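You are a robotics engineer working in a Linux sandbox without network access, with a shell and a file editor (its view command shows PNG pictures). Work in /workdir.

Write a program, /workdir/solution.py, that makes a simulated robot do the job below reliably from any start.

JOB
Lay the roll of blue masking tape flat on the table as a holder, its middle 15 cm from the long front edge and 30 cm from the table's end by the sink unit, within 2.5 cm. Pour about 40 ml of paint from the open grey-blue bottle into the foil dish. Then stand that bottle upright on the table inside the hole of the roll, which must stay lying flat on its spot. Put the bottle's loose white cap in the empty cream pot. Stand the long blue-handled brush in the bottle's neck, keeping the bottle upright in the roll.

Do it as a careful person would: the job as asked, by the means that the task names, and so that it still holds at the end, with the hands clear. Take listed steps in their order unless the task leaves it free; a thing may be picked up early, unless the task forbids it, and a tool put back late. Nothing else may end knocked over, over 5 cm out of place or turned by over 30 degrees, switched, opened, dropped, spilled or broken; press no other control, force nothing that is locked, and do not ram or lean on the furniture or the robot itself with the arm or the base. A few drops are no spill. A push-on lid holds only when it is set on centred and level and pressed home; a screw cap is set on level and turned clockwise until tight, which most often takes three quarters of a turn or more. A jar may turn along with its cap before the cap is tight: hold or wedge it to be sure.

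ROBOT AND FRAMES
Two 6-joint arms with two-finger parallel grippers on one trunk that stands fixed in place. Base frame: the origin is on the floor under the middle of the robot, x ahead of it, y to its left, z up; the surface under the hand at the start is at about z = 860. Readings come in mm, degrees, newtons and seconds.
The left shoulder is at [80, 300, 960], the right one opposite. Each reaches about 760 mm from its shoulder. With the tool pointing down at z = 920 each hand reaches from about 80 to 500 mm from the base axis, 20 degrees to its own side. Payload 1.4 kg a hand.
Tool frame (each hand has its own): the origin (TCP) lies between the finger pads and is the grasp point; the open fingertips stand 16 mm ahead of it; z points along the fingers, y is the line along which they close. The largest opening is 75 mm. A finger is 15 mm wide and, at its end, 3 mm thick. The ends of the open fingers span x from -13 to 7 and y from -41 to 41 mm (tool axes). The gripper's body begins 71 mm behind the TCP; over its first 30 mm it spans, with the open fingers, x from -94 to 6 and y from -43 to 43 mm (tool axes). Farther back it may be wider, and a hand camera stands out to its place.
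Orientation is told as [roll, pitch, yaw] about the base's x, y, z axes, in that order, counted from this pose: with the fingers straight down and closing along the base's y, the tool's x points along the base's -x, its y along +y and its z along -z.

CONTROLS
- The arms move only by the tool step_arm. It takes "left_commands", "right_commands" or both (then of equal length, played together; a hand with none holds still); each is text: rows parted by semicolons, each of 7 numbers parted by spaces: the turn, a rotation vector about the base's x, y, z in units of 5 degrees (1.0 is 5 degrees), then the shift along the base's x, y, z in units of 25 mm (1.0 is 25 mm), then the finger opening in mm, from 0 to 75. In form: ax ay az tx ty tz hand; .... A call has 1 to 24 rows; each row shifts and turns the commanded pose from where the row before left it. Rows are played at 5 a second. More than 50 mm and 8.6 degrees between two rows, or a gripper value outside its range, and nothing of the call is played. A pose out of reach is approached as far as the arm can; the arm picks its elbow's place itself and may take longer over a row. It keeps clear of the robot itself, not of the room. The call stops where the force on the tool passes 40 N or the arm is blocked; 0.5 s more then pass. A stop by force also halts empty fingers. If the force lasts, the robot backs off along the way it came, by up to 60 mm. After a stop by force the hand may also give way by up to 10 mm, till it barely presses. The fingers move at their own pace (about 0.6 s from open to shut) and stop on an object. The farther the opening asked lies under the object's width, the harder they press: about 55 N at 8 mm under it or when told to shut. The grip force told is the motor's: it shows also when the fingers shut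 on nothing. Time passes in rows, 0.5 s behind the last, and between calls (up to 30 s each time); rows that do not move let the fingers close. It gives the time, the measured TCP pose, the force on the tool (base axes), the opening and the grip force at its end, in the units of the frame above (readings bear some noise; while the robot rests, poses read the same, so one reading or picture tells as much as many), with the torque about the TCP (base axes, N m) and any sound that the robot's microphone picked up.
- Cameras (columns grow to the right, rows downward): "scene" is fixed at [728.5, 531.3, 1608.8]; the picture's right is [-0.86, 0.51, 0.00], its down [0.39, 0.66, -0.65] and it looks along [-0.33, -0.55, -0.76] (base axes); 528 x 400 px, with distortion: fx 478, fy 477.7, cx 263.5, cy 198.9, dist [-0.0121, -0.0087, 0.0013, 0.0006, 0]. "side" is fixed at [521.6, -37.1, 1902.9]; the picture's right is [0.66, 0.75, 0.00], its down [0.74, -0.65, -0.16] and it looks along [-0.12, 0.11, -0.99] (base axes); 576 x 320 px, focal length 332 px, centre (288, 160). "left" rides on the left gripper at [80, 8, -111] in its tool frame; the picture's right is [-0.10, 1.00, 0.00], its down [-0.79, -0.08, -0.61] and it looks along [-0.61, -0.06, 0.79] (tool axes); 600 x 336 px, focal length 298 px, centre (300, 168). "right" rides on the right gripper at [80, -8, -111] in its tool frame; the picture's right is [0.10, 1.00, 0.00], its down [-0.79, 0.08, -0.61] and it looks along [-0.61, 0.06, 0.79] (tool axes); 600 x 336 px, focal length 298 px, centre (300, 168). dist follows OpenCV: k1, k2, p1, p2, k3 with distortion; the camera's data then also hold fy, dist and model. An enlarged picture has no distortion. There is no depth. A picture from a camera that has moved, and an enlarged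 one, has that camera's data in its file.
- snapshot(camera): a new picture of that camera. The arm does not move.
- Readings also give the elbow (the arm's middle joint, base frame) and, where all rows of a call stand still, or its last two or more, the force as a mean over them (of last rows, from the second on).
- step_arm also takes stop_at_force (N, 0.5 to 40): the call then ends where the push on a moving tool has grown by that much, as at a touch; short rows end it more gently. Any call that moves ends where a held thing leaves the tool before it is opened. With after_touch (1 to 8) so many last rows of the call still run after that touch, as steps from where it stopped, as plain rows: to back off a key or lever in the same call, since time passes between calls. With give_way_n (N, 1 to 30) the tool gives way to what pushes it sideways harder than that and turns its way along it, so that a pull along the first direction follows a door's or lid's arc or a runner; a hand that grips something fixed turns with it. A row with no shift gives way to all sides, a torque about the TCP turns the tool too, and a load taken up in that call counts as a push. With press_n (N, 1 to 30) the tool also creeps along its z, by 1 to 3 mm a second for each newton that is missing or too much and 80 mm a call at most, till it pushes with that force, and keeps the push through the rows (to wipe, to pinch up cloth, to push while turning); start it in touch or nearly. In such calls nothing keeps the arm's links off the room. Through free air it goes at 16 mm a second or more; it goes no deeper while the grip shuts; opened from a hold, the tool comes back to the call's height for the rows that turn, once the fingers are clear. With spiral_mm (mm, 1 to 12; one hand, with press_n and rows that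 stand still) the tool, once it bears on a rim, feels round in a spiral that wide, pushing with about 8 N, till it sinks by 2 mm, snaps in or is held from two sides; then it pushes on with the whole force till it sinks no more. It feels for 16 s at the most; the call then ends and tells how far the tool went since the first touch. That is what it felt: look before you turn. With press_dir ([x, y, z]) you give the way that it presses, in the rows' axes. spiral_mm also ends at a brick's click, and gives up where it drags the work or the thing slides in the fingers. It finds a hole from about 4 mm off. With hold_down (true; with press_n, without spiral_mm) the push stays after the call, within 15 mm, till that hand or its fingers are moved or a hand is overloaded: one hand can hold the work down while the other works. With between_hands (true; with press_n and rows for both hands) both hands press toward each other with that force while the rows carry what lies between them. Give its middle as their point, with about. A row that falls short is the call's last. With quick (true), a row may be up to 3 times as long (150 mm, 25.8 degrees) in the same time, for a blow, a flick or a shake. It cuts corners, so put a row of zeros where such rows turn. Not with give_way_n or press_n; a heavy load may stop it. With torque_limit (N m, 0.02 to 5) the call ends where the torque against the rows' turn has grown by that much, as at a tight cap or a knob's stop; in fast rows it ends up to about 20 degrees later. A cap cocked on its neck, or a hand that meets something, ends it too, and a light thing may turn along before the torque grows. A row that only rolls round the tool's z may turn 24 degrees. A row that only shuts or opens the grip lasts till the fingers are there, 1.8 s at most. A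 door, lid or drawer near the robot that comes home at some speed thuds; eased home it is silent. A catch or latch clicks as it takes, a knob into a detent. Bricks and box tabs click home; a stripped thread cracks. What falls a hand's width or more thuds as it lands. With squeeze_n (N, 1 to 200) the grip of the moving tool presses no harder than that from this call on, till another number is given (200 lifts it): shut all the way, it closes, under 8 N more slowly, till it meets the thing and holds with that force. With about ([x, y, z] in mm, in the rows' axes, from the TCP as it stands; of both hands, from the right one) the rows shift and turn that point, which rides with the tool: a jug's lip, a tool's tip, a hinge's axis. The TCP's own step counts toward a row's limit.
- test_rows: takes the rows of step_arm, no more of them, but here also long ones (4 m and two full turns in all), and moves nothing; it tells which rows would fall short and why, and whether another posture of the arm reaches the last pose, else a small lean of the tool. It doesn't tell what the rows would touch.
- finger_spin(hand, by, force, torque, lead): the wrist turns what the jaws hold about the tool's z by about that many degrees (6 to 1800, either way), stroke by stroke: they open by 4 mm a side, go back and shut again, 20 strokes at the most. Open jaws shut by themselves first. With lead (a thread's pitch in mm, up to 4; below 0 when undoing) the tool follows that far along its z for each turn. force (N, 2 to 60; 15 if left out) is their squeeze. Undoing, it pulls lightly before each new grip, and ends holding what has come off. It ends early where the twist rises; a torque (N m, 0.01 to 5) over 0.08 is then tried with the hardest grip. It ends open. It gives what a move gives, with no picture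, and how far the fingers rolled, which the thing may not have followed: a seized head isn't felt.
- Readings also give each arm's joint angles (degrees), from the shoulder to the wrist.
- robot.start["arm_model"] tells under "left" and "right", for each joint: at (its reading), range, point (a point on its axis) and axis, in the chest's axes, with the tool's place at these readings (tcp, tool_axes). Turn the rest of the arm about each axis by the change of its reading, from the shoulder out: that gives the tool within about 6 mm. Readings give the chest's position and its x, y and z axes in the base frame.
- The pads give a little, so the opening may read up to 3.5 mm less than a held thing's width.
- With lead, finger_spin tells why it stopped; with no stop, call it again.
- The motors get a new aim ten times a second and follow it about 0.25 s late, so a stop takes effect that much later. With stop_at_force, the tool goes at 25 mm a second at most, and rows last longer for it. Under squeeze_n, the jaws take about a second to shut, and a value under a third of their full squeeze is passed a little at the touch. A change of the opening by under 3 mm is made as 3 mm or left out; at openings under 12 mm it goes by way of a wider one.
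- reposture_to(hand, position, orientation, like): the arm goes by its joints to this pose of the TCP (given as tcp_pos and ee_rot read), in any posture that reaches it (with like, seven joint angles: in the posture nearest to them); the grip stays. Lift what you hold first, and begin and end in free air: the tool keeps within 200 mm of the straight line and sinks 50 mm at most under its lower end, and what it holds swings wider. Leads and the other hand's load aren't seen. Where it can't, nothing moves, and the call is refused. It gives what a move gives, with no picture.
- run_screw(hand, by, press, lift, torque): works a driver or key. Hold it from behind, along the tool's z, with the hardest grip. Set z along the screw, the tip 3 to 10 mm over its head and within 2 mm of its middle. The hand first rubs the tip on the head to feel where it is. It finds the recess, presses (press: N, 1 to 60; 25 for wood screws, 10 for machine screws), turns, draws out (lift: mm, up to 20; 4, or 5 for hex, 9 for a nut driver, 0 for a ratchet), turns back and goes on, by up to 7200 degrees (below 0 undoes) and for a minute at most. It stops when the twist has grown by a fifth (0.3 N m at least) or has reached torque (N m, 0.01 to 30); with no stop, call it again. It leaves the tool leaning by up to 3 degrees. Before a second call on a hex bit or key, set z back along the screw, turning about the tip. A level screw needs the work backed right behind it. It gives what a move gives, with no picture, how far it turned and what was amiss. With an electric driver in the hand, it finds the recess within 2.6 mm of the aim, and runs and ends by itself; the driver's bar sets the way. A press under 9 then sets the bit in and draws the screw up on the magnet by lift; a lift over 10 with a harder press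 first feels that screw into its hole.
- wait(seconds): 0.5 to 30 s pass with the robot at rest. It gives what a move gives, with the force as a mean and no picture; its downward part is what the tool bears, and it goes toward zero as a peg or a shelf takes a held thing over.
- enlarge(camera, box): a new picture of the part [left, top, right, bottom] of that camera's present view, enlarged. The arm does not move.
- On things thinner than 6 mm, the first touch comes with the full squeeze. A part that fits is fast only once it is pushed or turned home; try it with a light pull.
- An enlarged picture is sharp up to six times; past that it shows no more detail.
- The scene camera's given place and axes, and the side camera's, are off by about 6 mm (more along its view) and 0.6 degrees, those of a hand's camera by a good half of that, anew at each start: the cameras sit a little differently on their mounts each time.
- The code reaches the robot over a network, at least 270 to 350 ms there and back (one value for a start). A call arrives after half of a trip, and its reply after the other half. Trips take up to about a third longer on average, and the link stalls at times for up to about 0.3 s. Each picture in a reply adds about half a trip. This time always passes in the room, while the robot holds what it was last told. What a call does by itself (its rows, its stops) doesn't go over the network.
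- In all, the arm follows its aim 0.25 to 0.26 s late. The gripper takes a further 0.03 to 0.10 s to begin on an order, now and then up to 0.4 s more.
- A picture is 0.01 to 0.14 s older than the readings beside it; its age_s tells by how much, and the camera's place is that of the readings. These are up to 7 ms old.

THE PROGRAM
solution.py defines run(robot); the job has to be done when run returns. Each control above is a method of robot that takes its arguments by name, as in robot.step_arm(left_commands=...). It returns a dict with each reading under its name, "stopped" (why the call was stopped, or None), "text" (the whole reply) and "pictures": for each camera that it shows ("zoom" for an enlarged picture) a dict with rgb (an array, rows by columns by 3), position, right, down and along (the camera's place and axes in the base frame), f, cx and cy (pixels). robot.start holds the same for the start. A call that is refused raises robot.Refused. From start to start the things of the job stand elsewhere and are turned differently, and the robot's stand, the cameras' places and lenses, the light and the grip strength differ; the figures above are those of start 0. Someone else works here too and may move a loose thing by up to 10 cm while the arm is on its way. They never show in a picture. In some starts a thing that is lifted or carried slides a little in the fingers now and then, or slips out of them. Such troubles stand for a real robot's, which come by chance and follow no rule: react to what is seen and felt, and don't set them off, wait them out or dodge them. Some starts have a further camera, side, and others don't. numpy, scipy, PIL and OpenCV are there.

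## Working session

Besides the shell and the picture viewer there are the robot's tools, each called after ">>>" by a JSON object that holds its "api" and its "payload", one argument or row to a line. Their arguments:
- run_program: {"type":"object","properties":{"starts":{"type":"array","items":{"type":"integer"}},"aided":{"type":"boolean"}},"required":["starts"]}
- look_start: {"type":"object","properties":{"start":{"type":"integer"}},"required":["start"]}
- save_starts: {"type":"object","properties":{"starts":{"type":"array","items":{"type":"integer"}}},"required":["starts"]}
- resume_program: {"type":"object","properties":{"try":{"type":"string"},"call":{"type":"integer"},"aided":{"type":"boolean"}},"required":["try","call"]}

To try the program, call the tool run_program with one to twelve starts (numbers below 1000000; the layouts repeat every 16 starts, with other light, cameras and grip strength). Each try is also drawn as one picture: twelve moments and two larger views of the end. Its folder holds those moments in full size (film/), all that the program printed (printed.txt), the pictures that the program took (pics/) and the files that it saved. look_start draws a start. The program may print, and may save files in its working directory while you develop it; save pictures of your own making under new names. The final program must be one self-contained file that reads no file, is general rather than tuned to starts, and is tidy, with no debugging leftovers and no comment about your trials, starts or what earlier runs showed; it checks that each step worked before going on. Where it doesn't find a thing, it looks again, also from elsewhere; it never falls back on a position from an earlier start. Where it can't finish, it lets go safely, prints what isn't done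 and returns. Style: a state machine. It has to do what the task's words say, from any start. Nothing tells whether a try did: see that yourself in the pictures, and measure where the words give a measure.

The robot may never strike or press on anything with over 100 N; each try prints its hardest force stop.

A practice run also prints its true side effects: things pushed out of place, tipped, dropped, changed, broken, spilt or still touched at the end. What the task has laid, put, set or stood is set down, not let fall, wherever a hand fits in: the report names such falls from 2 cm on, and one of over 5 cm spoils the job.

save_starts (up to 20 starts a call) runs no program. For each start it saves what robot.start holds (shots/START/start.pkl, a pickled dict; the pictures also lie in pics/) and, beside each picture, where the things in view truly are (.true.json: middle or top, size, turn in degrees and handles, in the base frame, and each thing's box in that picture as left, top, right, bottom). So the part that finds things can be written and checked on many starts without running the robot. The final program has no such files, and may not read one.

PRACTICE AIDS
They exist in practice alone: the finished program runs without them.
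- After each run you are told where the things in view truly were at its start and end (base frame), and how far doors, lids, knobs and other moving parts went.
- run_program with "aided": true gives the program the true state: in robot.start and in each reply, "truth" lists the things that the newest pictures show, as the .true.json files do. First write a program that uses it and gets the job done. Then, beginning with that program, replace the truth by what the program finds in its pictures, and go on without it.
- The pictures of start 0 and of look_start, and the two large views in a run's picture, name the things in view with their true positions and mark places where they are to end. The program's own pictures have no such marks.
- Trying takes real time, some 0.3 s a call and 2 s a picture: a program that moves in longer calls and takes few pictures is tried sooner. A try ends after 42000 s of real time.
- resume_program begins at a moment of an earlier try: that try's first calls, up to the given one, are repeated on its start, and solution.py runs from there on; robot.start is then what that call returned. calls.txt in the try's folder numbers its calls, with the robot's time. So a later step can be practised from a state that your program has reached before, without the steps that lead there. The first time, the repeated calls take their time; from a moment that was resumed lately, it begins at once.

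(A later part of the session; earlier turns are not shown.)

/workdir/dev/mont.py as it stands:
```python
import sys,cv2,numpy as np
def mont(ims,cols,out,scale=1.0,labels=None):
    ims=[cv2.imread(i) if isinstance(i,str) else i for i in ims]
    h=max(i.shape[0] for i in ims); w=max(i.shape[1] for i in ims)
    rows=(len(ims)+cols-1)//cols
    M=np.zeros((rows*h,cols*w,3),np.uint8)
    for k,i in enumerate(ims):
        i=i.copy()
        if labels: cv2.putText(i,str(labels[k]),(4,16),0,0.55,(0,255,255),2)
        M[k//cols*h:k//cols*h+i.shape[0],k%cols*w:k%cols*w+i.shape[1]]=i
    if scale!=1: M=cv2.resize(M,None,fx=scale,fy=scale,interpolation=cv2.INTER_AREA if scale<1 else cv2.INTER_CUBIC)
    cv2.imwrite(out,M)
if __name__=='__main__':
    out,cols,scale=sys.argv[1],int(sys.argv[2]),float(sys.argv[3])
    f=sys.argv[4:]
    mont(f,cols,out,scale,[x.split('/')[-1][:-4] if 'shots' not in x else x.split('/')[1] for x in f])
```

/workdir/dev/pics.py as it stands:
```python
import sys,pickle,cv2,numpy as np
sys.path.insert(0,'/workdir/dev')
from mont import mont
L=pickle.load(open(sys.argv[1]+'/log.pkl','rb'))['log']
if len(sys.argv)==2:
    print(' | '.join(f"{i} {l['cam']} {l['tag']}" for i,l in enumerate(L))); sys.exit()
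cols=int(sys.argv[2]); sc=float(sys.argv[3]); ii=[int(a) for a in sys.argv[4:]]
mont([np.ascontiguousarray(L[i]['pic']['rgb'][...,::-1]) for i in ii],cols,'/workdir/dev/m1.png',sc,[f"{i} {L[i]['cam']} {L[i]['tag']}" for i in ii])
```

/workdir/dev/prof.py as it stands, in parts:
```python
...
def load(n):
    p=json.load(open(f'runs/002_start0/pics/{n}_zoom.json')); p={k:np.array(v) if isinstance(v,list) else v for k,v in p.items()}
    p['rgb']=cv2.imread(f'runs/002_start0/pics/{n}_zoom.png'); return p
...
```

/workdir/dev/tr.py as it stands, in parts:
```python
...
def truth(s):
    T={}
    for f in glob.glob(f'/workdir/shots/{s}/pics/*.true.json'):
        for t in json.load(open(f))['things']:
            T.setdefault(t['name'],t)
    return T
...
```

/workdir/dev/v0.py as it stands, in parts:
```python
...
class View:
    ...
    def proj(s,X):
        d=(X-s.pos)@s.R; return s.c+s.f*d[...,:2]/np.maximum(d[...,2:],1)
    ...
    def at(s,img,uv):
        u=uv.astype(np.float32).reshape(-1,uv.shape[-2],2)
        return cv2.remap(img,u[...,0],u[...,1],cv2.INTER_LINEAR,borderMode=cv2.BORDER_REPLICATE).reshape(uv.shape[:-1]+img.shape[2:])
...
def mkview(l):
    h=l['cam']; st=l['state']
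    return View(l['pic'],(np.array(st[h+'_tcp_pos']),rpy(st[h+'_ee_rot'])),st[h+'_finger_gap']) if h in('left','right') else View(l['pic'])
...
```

>>> {"api": "run_program", "payload": {
  "starts": [96,97,98,100,101,104,105,108,109,111],
  "aided": true
}}

```text
start 96: the program ran to its end; ended at 53 s after 41 calls; force stops 0; side effects: none; picture: runs/007_start96/film.png
truly, at the start (base frame, mm): masking tape middle [429.0, 254.0, 872.0], turned -107.0 degrees; steel table top [830.0, -250.0, 860.0], turned -180.0 degrees; paint bottle middle [463.0, -26.0, 933.0], turned -78.0 degrees; foil dish middle [529.0, -161.0, 872.0], turned -64.0 degrees; paint bottle cap middle [450.0, 50.0, 868.0], turned -180.0 degrees; mixing pot middle [601.0, -13.0, 890.0], turned 173.0 degrees; art brush middle [497.0, -334.0, 865.0], turned 30.0 degrees; glue stick middle [690.0, -270.0, 904.0], turned -90.0 degrees; glue stick cap middle [690.0, -270.0, 943.0], turned -90.0 degrees; rubber stamp middle [690.0, -370.0, 899.0], turned -102.0 degrees; blunt pencil middle [721.0, -208.0, 864.0], turned -82.0 degrees; blunt pencil middle [708.0, -172.0, 864.0], turned -91.0 degrees; blunt pencil middle [728.0, -141.0, 864.0], turned -97.0 degrees; wooden plaque middle [710.0, -490.0, 864.0], turned -180.0 degrees; blank card middle [712.0, -55.0, 860.0], turned -173.0 degrees; flower painting middle [705.0, 370.0, 860.0], turned -169.0 degrees
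truly, at the end (base frame, mm): masking tape middle [429.0, 254.0, 872.0], turned -107.0 degrees; steel table top [830.0, -250.0, 860.0], turned -180.0 degrees; paint bottle middle [463.0, -26.0, 933.0], turned -78.0 degrees; foil dish middle [529.0, -161.0, 872.0], turned -64.0 degrees; paint bottle cap middle [450.0, 50.0, 868.0], turned -180.0 degrees; mixing pot middle [601.0, -13.0, 890.0], turned 173.0 degrees; art brush middle [497.0, -334.0, 865.0], turned 30.0 degrees; paint blue top [463.0, -26.0, 864.0], turned -78.0 degrees; glue stick cap middle [690.0, -270.0, 943.0], turned -90.0 degrees; glue stick middle [690.0, -270.0, 904.0], turned -90.0 degrees; rubber stamp middle [690.0, -370.0, 899.0], turned -102.0 degrees; flower painting middle [705.0, 370.0, 860.0], turned -169.0 degrees
truly, parts that move: ink pad lid turns from 0 (shut) to 115 (open) degrees: -0 at the start, -0 to -0 on the way, -0 at the end; turntable plate turns from 0 (shut) to 360 (open) degrees: 0 at the start, 0 to 0 on the way, 0 at the end

start 97: the program ran to its end; ended at 53 s after 42 calls; force stops 0; side effects: none; picture: runs/007_start97/film.png
truly, at the start (base frame, mm): masking tape middle [613.0, 251.0, 872.0], turned 76.0 degrees; steel table top [930.0, -300.0, 860.0], turned -180.0 degrees; paint bottle middle [510.0, -187.0, 933.0], turned 20.0 degrees; foil dish middle [624.0, -187.0, 872.0], turned -82.0 degrees; paint bottle cap middle [550.0, 0.0, 868.0], turned -180.0 degrees; mixing pot middle [690.0, -57.0, 890.0], turned 59.0 degrees; art brush middle [645.0, -351.0, 865.0], turned 160.0 degrees; paint blue top [510.0, -187.0, 864.0], turned 20.0 degrees; glue stick middle [790.0, -320.0, 904.0], turned -90.0 degrees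; glue stick cap middle [790.0, -320.0, 943.0], turned -90.0 degrees; flower painting middle [805.0, 320.0, 860.0], turned -169.0 degrees; rubber stamp middle [790.0, -420.0, 899.0], turned -102.0 degrees; blunt pencil middle [808.0, -222.0, 864.0], turned -91.0 degrees; blunt pencil middle [821.0, -258.0, 864.0], turned -82.0 degrees; sun painting middle [820.0, 205.0, 860.0], turned 172.0 degrees; blunt pencil middle [828.0, -191.0, 864.0], turned -97.0 degrees
truly, at the end (base frame, mm): masking tape middle [613.0, 251.0, 872.0], turned 76.0 degrees; steel table top [930.0, -300.0, 860.0], turned -180.0 degrees; paint bottle middle [510.0, -187.0, 933.0], turned 20.0 degrees; foil dish middle [624.0, -187.0, 872.0], turned -82.0 degrees; paint bottle cap middle [550.0, 0.0, 868.0], turned -180.0 degrees; mixing pot middle [690.0, -57.0, 890.0], turned 59.0 degrees; art brush middle [645.0, -351.0, 865.0], turned 160.0 degrees; paint blue top [510.0, -187.0, 864.0], turned 20.0 degrees

start 98: the program ran to its end; ended at 54 s after 41 calls; force stops 0; side effects: none; picture: runs/007_start98/film.png
truly, at the start (base frame, mm): masking tape middle [521.0, 187.0, 872.0], turned 94.0 degrees; steel table top [880.0, -350.0, 860.0], turned -180.0 degrees; paint bottle middle [479.0, -113.0, 933.0], turned 8.0 degrees; foil dish middle [550.0, -253.0, 872.0], turned 72.0 degrees; paint bottle cap middle [500.0, -50.0, 868.0], turned -180.0 degrees; mixing pot middle [595.0, -106.0, 890.0], turned -159.0 degrees; art brush middle [526.0, -474.0, 865.0], turned 19.0 degrees; paint blue top [479.0, -113.0, 864.0], turned 8.0 degrees; glue stick middle [740.0, -370.0, 904.0], turned -90.0 degrees; glue stick cap middle [740.0, -370.0, 943.0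], turned -90.0 degrees; blunt pencil middle [758.0, -272.0, 864.0], turned -91.0 degrees; flower painting middle [755.0, 270.0, 860.0], turned -169.0 degrees; blunt pencil middle [771.0, -308.0, 864.0], turned -82.0 degrees; blunt pencil middle [778.0, -241.0, 864.0], turned -97.0 degrees; rubber stamp middle [740.0, -470.0, 899.0], turned -102.0 degrees; blank card middle [762.0, -155.0, 860.0], turned -173.0 degrees
truly, at the end (base frame, mm): masking tape middle [521.0, 187.0, 872.0], turned 94.0 degrees; steel table top [880.0, -350.0, 860.0], turned -180.0 degrees; paint bottle middle [479.0, -113.0, 933.0], turned 8.0 degrees; foil dish middle [550.0, -253.0, 872.0], turned 72.0 degrees; paint bottle cap middle [500.0, -50.0, 868.0], turned -180.0 degrees; mixing pot middle [595.0, -106.0, 890.0], turned -159.0 degrees; art brush middle [526.0, -474.0, 865.0], turned 19.0 degrees; paint blue top [479.0, -113.0, 864.0], turned 8.0 degrees; glue stick cap middle [740.0, -370.0, 943.0], turned -90.0 degrees

start 100: the program ran to its end; ended at 53 s after 40 calls; force stops 0; side effects: none; picture: runs/007_start100/film.png
truly, at the start (base frame, mm): masking tape middle [560.0, 224.0, 872.0], turned -5.0 degrees; steel table top [880.0, -350.0, 860.0], turned -180.0 degrees; paint bottle middle [482.0, -129.0, 933.0], turned 1.0 degrees; foil dish middle [526.0, -253.0, 872.0], turned -172.0 degrees; paint bottle cap middle [500.0, -50.0, 868.0], turned -180.0 degrees; mixing pot middle [645.0, -119.0, 890.0], turned 158.0 degrees; art brush middle [486.0, -450.0, 865.0], turned -53.0 degrees; paint blue top [482.0, -129.0, 864.0], turned 1.0 degrees; glue stick middle [740.0, -370.0, 904.0], turned -90.0 degrees; glue stick cap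 middle [740.0, -370.0, 943.0], turned -90.0 degrees; blunt pencil middle [758.0, -272.0, 864.0], turned -91.0 degrees; flower painting middle [755.0, 270.0, 860.0], turned -169.0 degrees; blunt pencil middle [771.0, -308.0, 864.0], turned -82.0 degrees; blunt pencil middle [778.0, -241.0, 864.0], turned -97.0 degrees; rubber stamp middle [740.0, -470.0, 899.0], turned -102.0 degrees; blank card middle [762.0, -155.0, 860.0], turned -173.0 degrees
truly, at the end (base frame, mm): masking tape middle [560.0, 224.0, 872.0], turned -5.0 degrees; steel table top [880.0, -350.0, 860.0], turned -180.0 degrees; paint bottle middle [482.0, -129.0, 933.0], turned 1.0 degrees; foil dish middle [526.0, -253.0, 872.0], turned -172.0 degrees; paint bottle cap middle [500.0, -50.0, 868.0], turned -180.0 degrees; mixing pot middle [645.0, -119.0, 890.0], turned 158.0 degrees; art brush middle [486.0, -450.0, 865.0], turned -53.0 degrees; paint blue top [482.0, -129.0, 864.0], turned 1.0 degrees

start 101: the program ran to its end; ended at 54 s after 42 calls; force stops 0; side effects: none; picture: runs/007_start101/film.png
truly, at the start (base frame, mm): masking tape middle [566.0, 180.0, 872.0], turned 101.0 degrees; steel table top [880.0, -300.0, 860.0], turned -180.0 degrees; paint bottle middle [519.0, -68.0, 933.0], turned -123.0 degrees; foil dish middle [487.0, -190.0, 872.0], turned -103.0 degrees; paint bottle cap middle [500.0, 0.0, 868.0], turned -180.0 degrees; mixing pot middle [615.0, -56.0, 890.0], turned 42.0 degrees; art brush middle [512.0, -399.0, 865.0], turned 112.0 degrees; paint blue top [519.0, -68.0, 864.0], turned -123.0 degrees; glue stick middle [740.0, -320.0, 904.0], turned -90.0 degrees; glue stick cap middle [740.0, -320.0, 943.0], turned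 -90.0 degrees; flower painting middle [755.0, 320.0, 860.0], turned -169.0 degrees; rubber stamp middle [740.0, -420.0, 899.0], turned -102.0 degrees; blunt pencil middle [758.0, -222.0, 864.0], turned -91.0 degrees; blunt pencil middle [771.0, -258.0, 864.0], turned -82.0 degrees; sun painting middle [770.0, 205.0, 860.0], turned 172.0 degrees; blunt pencil middle [778.0, -191.0, 864.0], turned -97.0 degrees
truly, at the end (base frame, mm): masking tape middle [566.0, 180.0, 872.0], turned 101.0 degrees; steel table top [880.0, -300.0, 860.0], turned -180.0 degrees; paint bottle middle [519.0, -68.0, 933.0], turned -123.0 degrees; foil dish middle [487.0, -190.0, 872.0], turned -103.0 degrees; paint bottle cap middle [500.0, 0.0, 868.0], turned -180.0 degrees; mixing pot middle [615.0, -56.0, 890.0], turned 42.0 degrees; art brush middle [512.0, -399.0, 865.0], turned 112.0 degrees; paint blue top [519.0, -68.0, 864.0], turned -123.0 degrees; glue stick cap middle [740.0, -320.0, 943.0], turned -90.0 degrees

start 104: the program ran to its end; ended at 56 s after 42 calls; force stops 0; side effects: none; picture: runs/007_start104/film.png
truly, at the start (base frame, mm): masking tape middle [599.0, 186.0, 872.0], turned -102.0 degrees; steel table top [930.0, -300.0, 860.0], turned -180.0 degrees; paint bottle middle [573.0, -81.0, 933.0], turned 56.0 degrees; foil dish middle [643.0, -218.0, 872.0], turned 97.0 degrees; paint bottle cap middle [550.0, 0.0, 868.0], turned -180.0 degrees; mixing pot middle [687.0, -90.0, 890.0], turned 87.0 degrees; art brush middle [586.0, -359.0, 865.0], turned 152.0 degrees; paint blue top [573.0, -81.0, 864.0], turned 56.0 degrees; glue stick middle [790.0, -320.0, 904.0], turned -90.0 degrees; glue stick cap middle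 [790.0, -320.0, 943.0], turned -90.0 degrees; flower painting middle [805.0, 320.0, 860.0], turned -169.0 degrees; rubber stamp middle [790.0, -420.0, 899.0], turned -102.0 degrees; blunt pencil middle [808.0, -222.0, 864.0], turned -91.0 degrees; blunt pencil middle [821.0, -258.0, 864.0], turned -82.0 degrees; sun painting middle [820.0, 205.0, 860.0], turned 172.0 degrees; blunt pencil middle [828.0, -191.0, 864.0], turned -97.0 degrees
truly, at the end (base frame, mm): masking tape middle [599.0, 186.0, 872.0], turned -102.0 degrees; steel table top [930.0, -300.0, 860.0], turned -180.0 degrees; paint bottle middle [573.0, -81.0, 933.0], turned 56.0 degrees; foil dish middle [643.0, -218.0, 872.0], turned 97.0 degrees; paint bottle cap middle [550.0, 0.0, 868.0], turned -180.0 degrees; mixing pot middle [687.0, -90.0, 890.0], turned 87.0 degrees; art brush middle [586.0, -359.0, 865.0], turned 152.0 degrees; paint blue top [573.0, -81.0, 864.0], turned 56.0 degrees

start 105: the program ran to its end; ended at 50 s after 40 calls; force stops 0; side effects: none; picture: runs/007_start105/film.png
truly, at the start (base frame, mm): masking tape middle [476.0, 151.0, 872.0], turned 164.0 degrees; steel table top [880.0, -350.0, 860.0], turned -180.0 degrees; paint bottle middle [558.0, -88.0, 933.0], turned -84.0 degrees; foil dish middle [480.0, -303.0, 872.0], turned -114.0 degrees; paint bottle cap middle [500.0, -50.0, 868.0], turned -180.0 degrees; mixing pot middle [623.0, -192.0, 890.0], turned 141.0 degrees; art brush middle [576.0, -434.0, 865.0], turned 165.0 degrees; paint blue top [558.0, -88.0, 864.0], turned -84.0 degrees; glue stick middle [740.0, -370.0, 904.0], turned -90.0 degrees; glue stick cap middle [740.0, -370.0, 943.0], turned -90.0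 degrees; blunt pencil middle [758.0, -272.0, 864.0], turned -91.0 degrees; flower painting middle [755.0, 270.0, 860.0], turned -169.0 degrees; blunt pencil middle [771.0, -308.0, 864.0], turned -82.0 degrees; blunt pencil middle [778.0, -241.0, 864.0], turned -97.0 degrees; rubber stamp middle [740.0, -470.0, 899.0], turned -102.0 degrees; blank card middle [762.0, -155.0, 860.0], turned -173.0 degrees
truly, at the end (base frame, mm): masking tape middle [476.0, 151.0, 872.0], turned 164.0 degrees; steel table top [880.0, -350.0, 860.0], turned -180.0 degrees; paint bottle middle [558.0, -88.0, 933.0], turned -84.0 degrees; foil dish middle [480.0, -303.0, 872.0], turned -114.0 degrees; paint bottle cap middle [500.0, -50.0, 868.0], turned -180.0 degrees; mixing pot middle [623.0, -192.0, 890.0], turned 141.0 degrees; art brush middle [576.0, -434.0, 865.0], turned 165.0 degrees; paint blue top [558.0, -88.0, 864.0], turned -84.0 degrees; glue stick cap middle [740.0, -370.0, 943.0], turned -90.0 degrees

start 108: the program ran to its end; ended at 51 s after 39 calls; force stops 0; side effects: none; picture: runs/007_start108/film.png
truly, at the start (base frame, mm): masking tape middle [454.0, 247.0, 872.0], turned -19.0 degrees; steel table top [830.0, -350.0, 860.0], turned -180.0 degrees; paint bottle middle [493.0, -113.0, 933.0], turned 165.0 degrees; foil dish middle [540.0, -265.0, 872.0], turned -2.0 degrees; paint bottle cap middle [450.0, -50.0, 868.0], turned -180.0 degrees; mixing pot middle [596.0, -129.0, 890.0], turned 168.0 degrees; art brush middle [401.0, -408.0, 865.0], turned 106.0 degrees; paint blue top [493.0, -113.0, 864.0], turned 165.0 degrees; glue stick middle [690.0, -370.0, 904.0], turned -90.0 degrees; glue stick cap middle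 [690.0, -370.0, 943.0], turned -90.0 degrees; blunt pencil middle [708.0, -272.0, 864.0], turned -91.0 degrees; blunt pencil middle [721.0, -308.0, 864.0], turned -82.0 degrees; blunt pencil middle [728.0, -241.0, 864.0], turned -97.0 degrees; rubber stamp middle [690.0, -470.0, 899.0], turned -102.0 degrees; blank card middle [712.0, -155.0, 860.0], turned -173.0 degrees; flower painting middle [705.0, 270.0, 860.0], turned -169.0 degrees
truly, at the end (base frame, mm): masking tape middle [454.0, 247.0, 872.0], turned -19.0 degrees; steel table top [830.0, -350.0, 860.0], turned -180.0 degrees; paint bottle middle [493.0, -113.0, 933.0], turned 165.0 degrees; foil dish middle [540.0, -265.0, 872.0], turned -2.0 degrees; paint bottle cap middle [450.0, -50.0, 868.0], turned -180.0 degrees; mixing pot middle [596.0, -129.0, 890.0], turned 168.0 degrees; art brush middle [401.0, -408.0, 865.0], turned 106.0 degrees; paint blue top [493.0, -113.0, 864.0], turned 165.0 degrees; glue stick cap middle [690.0, -370.0, 943.0], turned -90.0 degrees; glue stick middle [690.0, -370.0, 904.0], turned -90.0 degrees; blunt pencil middle [708.0, -272.0, 864.0], turned -91.0 degrees; flower painting middle [705.0, 270.0, 860.0], turned -169.0 degrees

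start 109: the program ran to its end; ended at 55 s after 42 calls; force stops 0; side effects: none; picture: runs/007_start109/film.png
truly, at the start (base frame, mm): masking tape middle [489.0, 287.0, 872.0], turned -115.0 degrees; steel table top [880.0, -300.0, 860.0], turned -180.0 degrees; paint bottle middle [527.0, -74.0, 933.0], turned -85.0 degrees; foil dish middle [537.0, -222.0, 872.0], turned 80.0 degrees; paint bottle cap middle [500.0, 0.0, 868.0], turned -180.0 degrees; mixing pot middle [643.0, -82.0, 890.0], turned -70.0 degrees; art brush middle [520.0, -403.0, 865.0], turned 139.0 degrees; paint blue top [527.0, -74.0, 864.0], turned -85.0 degrees; glue stick middle [740.0, -320.0, 904.0], turned -90.0 degrees; glue stick cap middle [740.0, -320.0, 943.0], turned -90.0 degrees; rubber stamp middle [740.0, -420.0, 899.0], turned -102.0 degrees; blunt pencil middle [758.0, -222.0, 864.0], turned -91.0 degrees; blunt pencil middle [771.0, -258.0, 864.0], turned -82.0 degrees; blunt pencil middle [778.0, -191.0, 864.0], turned -97.0 degrees; blank card middle [762.0, -105.0, 860.0], turned -173.0 degrees; wooden plaque middle [760.0, -540.0, 864.0], turned -180.0 degrees
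truly, at the end (base frame, mm): masking tape middle [489.0, 287.0, 872.0], turned -115.0 degrees; steel table top [880.0, -300.0, 860.0], turned -180.0 degrees; paint bottle middle [527.0, -74.0, 933.0], turned -85.0 degrees; foil dish middle [537.0, -222.0, 872.0], turned 80.0 degrees; paint bottle cap middle [500.0, 0.0, 868.0], turned -180.0 degrees; mixing pot middle [643.0, -82.0, 890.0], turned -70.0 degrees; art brush middle [520.0, -403.0, 865.0], turned 139.0 degrees; paint blue top [527.0, -74.0, 864.0], turned -85.0 degrees; glue stick cap middle [740.0, -320.0, 943.0], turned -90.0 degrees

start 111: the program ran to its end; ended at 55 s after 38 calls; force stops 0; side effects: none; picture: runs/007_start111/film.png
truly, at the start (base frame, mm): masking tape middle [556.0, 311.0, 872.0], turned -162.0 degrees; steel table top [830.0, -300.0, 860.0], turned -180.0 degrees; paint bottle middle [403.0, -99.0, 933.0], turned 121.0 degrees; foil dish middle [520.0, -200.0, 872.0], turned -180.0 degrees; paint bottle cap middle [450.0, 0.0, 868.0], turned -180.0 degrees; mixing pot middle [562.0, -74.0, 890.0], turned -164.0 degrees; art brush middle [506.0, -365.0, 865.0], turned 140.0 degrees; paint blue top [403.0, -99.0, 864.0], turned 121.0 degrees; glue stick middle [690.0, -320.0, 904.0], turned -90.0 degrees; glue stick cap middle [690.0, -320.0, 943.0], turned -90.0 degrees; blunt pencil middle [708.0, -222.0, 864.0], turned -91.0 degrees; rubber stamp middle [690.0, -420.0, 899.0], turned -102.0 degrees; blunt pencil middle [721.0, -258.0, 864.0], turned -82.0 degrees; blunt pencil middle [728.0, -191.0, 864.0], turned -97.0 degrees; blank card middle [712.0, -105.0, 860.0], turned -173.0 degrees; wooden plaque middle [710.0, -540.0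, 864.0], turned -180.0 degrees
truly, at the end (base frame, mm): masking tape middle [556.0, 311.0, 872.0], turned -162.0 degrees; steel table top [830.0, -300.0, 860.0], turned -180.0 degrees; paint bottle middle [403.0, -99.0, 933.0], turned 121.0 degrees; foil dish middle [520.0, -200.0, 872.0], turned -180.0 degrees; paint bottle cap middle [450.0, 0.0, 868.0], turned -180.0 degrees; mixing pot middle [562.0, -74.0, 890.0], turned -164.0 degrees; art brush middle [506.0, -365.0, 865.0], turned 140.0 degrees; paint blue top [403.0, -99.0, 864.0], turned 121.0 degrees; glue stick cap middle [690.0, -320.0, 943.0], turned -90.0 degrees; glue stick middle [690.0, -320.0, 904.0], turned -90.0 degrees; rubber stamp middle [690.0, -420.0, 899.0], turned -102.0 degrees; flower painting middle [705.0, 320.0, 860.0], turned -169.0 degrees; blunt pencil middle [708.0, -222.0, 864.0], turned -91.0 degrees
truly, parts that move: ink pad lid turns from 0 (shut) to 115 (open) degrees: -0 at the start, -0 to -0 on the way, -0 at the end
```

```bash
cd /workdir
python3 dev/pics.py runs/007_start97; python3 - <<'E'
import pickle,sys,numpy as np
sys.path.insert(0,'dev')
from mont import mont
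ims=[];lab=[]
for s,ks in((97,None),):
    L=pickle.load(open(f'runs/007_start{s}/log.pkl','rb'))['log']
    for l in L:
        if isinstance(l['tag'],int): ims.append(np.ascontiguousarray(l['pic']['rgb'][...,::-1])); lab.append(f"{l['cam']} {l['tag']}")
for s in(96,97,98,100,101,104,105,108,109,111):
    L=pickle.load(open(f'runs/007_start{s}/log.pkl','rb'))['log']
    for l in L:
        if l['tag']=='art brush' and len(ims)<12: ims.append(np.ascontiguousarray(l['pic']['rgb'][...,::-1])); lab.append(f"{s} {l['cam']}"); break
mont(ims,3,'dev/m1.png',0.85,lab)
E
```

```text
0 scene  | 1 scene wide | 2 side  | 3 side wide | 4 left 0 | 5 left paint bottle cap | 6 left masking tape | 7 left 1 | 8 left masking tape | 9 left paint bottle cap | 10 left 2 | 11 left paint bottle cap | 12 left foil dish | 13 left 3 | 14 left masking tape | 15 left paint bottle cap | 16 right 0 | 17 right foil dish | 18 right paint bottle cap | 19 right 1 | 20 right foil dish | 21 right mixing pot | 22 right 2 | 23 right paint bottle cap | 24 right mixing pot | 25 right 3 | 26 right foil dish | 27 right paint bottle
```

View /workdir/dev/m1.png

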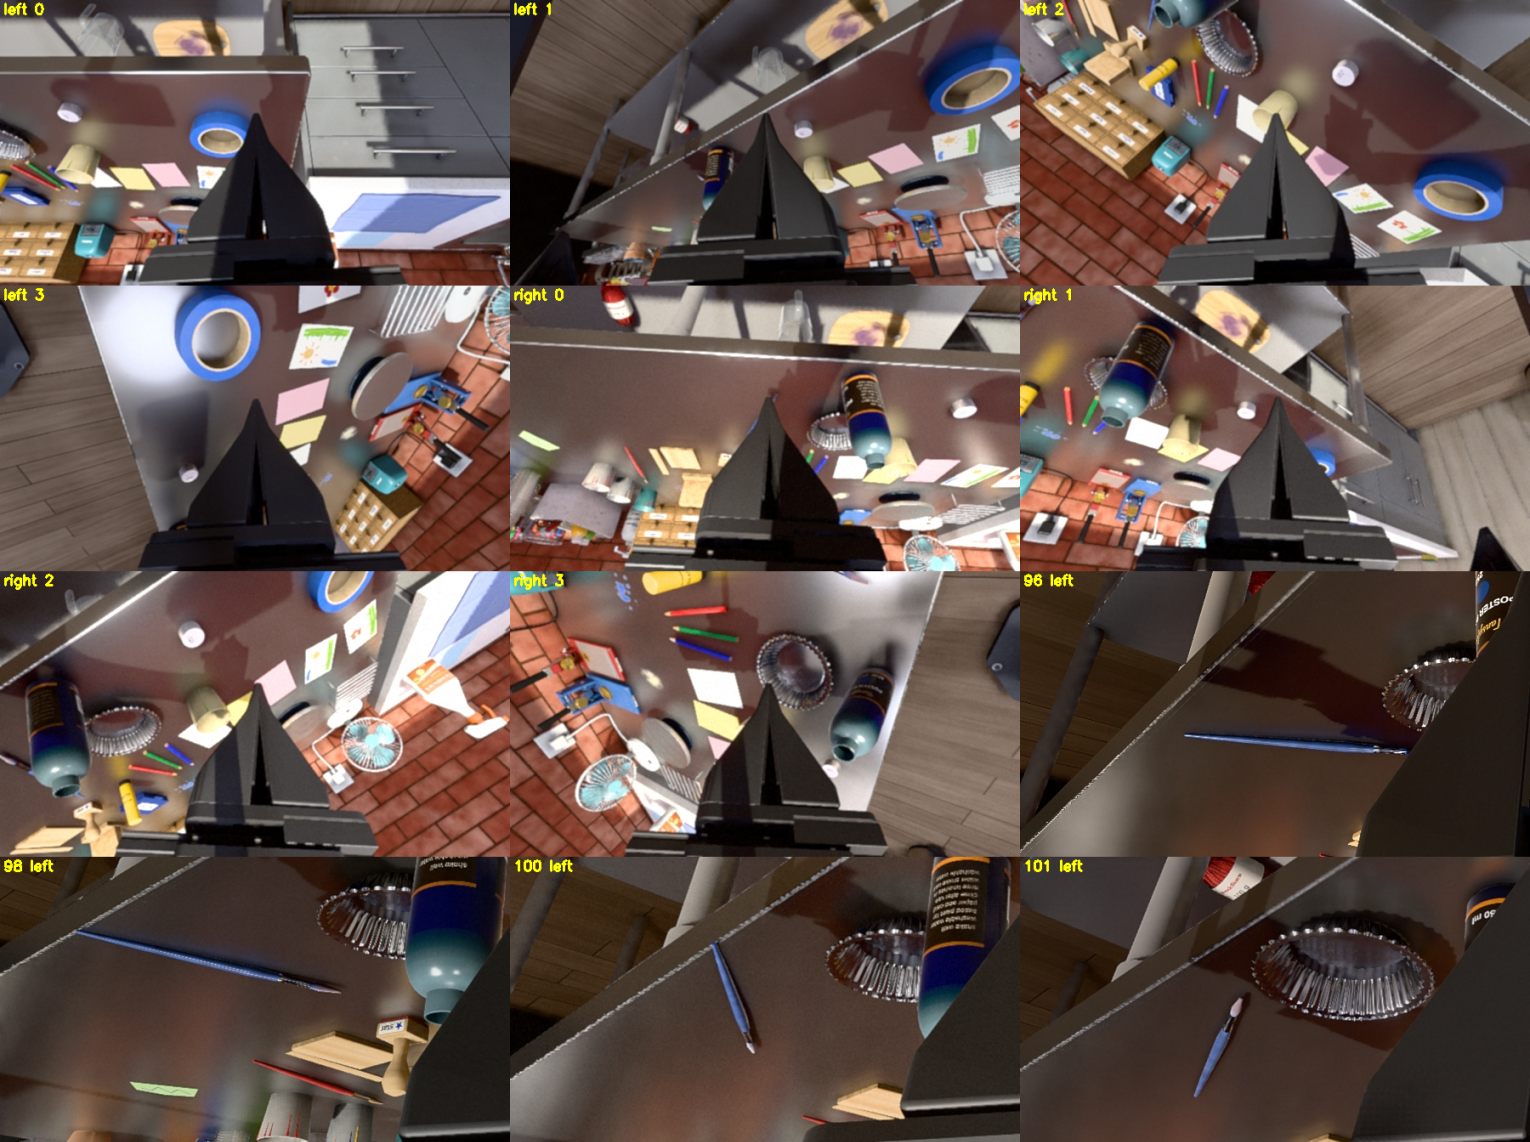

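```bash
cd /workdir; python3 - <<'E'
import pickle,sys,numpy as np,cv2
sys.path.insert(0,'dev')
from v0 import *
rows=[];bots=[]
for s in(96,97,98,100,101,104,105,108,109,111):
    L=pickle.load(open(f'runs/007_start{s}/log.pkl','rb'))['log']; T=L[-1]['truth']
    for l in L:
        if l['tag']=='art brush' and l['cam']=='right' and len(rows)<4:
            v=mkview(l); t=T['art brush']; d=np.array([np.cos(np.radians(t['yaw'])),np.sin(np.radians(t['yaw'])),0]); c=np.array(t['centre'],float)
            n=np.cross(d,c-v.pos); n/=np.linalg.norm(n)
            a,b=np.meshgrid(np.arange(-140,140,.2),np.arange(-22,22,.2)); im=v.at(np.ascontiguousarray(v.rgb[...,::-1]),v.proj(c+a[...,None]*d+b[...,None]*n))
            im=(255*(im/255)**.7).astype(np.uint8); im[:8,::50]=(0,0,255); rows.append(im)
        if l['tag']=='paint bottle' and len(bots)<4:
            v=mkview(l); c=np.array(T['paint bottle']['centre'],float)
            if (v.pos-c)[2]/np.linalg.norm(v.pos-c)>.42: continue
            n=np.cross([0,0,1],c-v.pos); n/=np.linalg.norm(n)
            a,b=np.meshgrid(np.arange(-43.75,43.75,.25),np.arange(100,-100,-.25)); im=v.at(np.ascontiguousarray(v.rgb[...,::-1]),v.proj(c+a[...,None]*n+b[...,None]*[0,0,1.]))
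            im=(255*(im/255)**.7).astype(np.uint8); im[::40,:8]=(0,0,255); im[:8,::40]=(0,0,255); bots.append(im)
while len(bots)<4: bots.append(bots[0]*0)
cv2.imwrite('dev/m1.png',np.vstack(rows+[np.hstack(bots)[:520]]))
E
```

```text
Traceback (most recent call last):
  File "<stdin>", line 19, in <module>
IndexError: list index out of range
```

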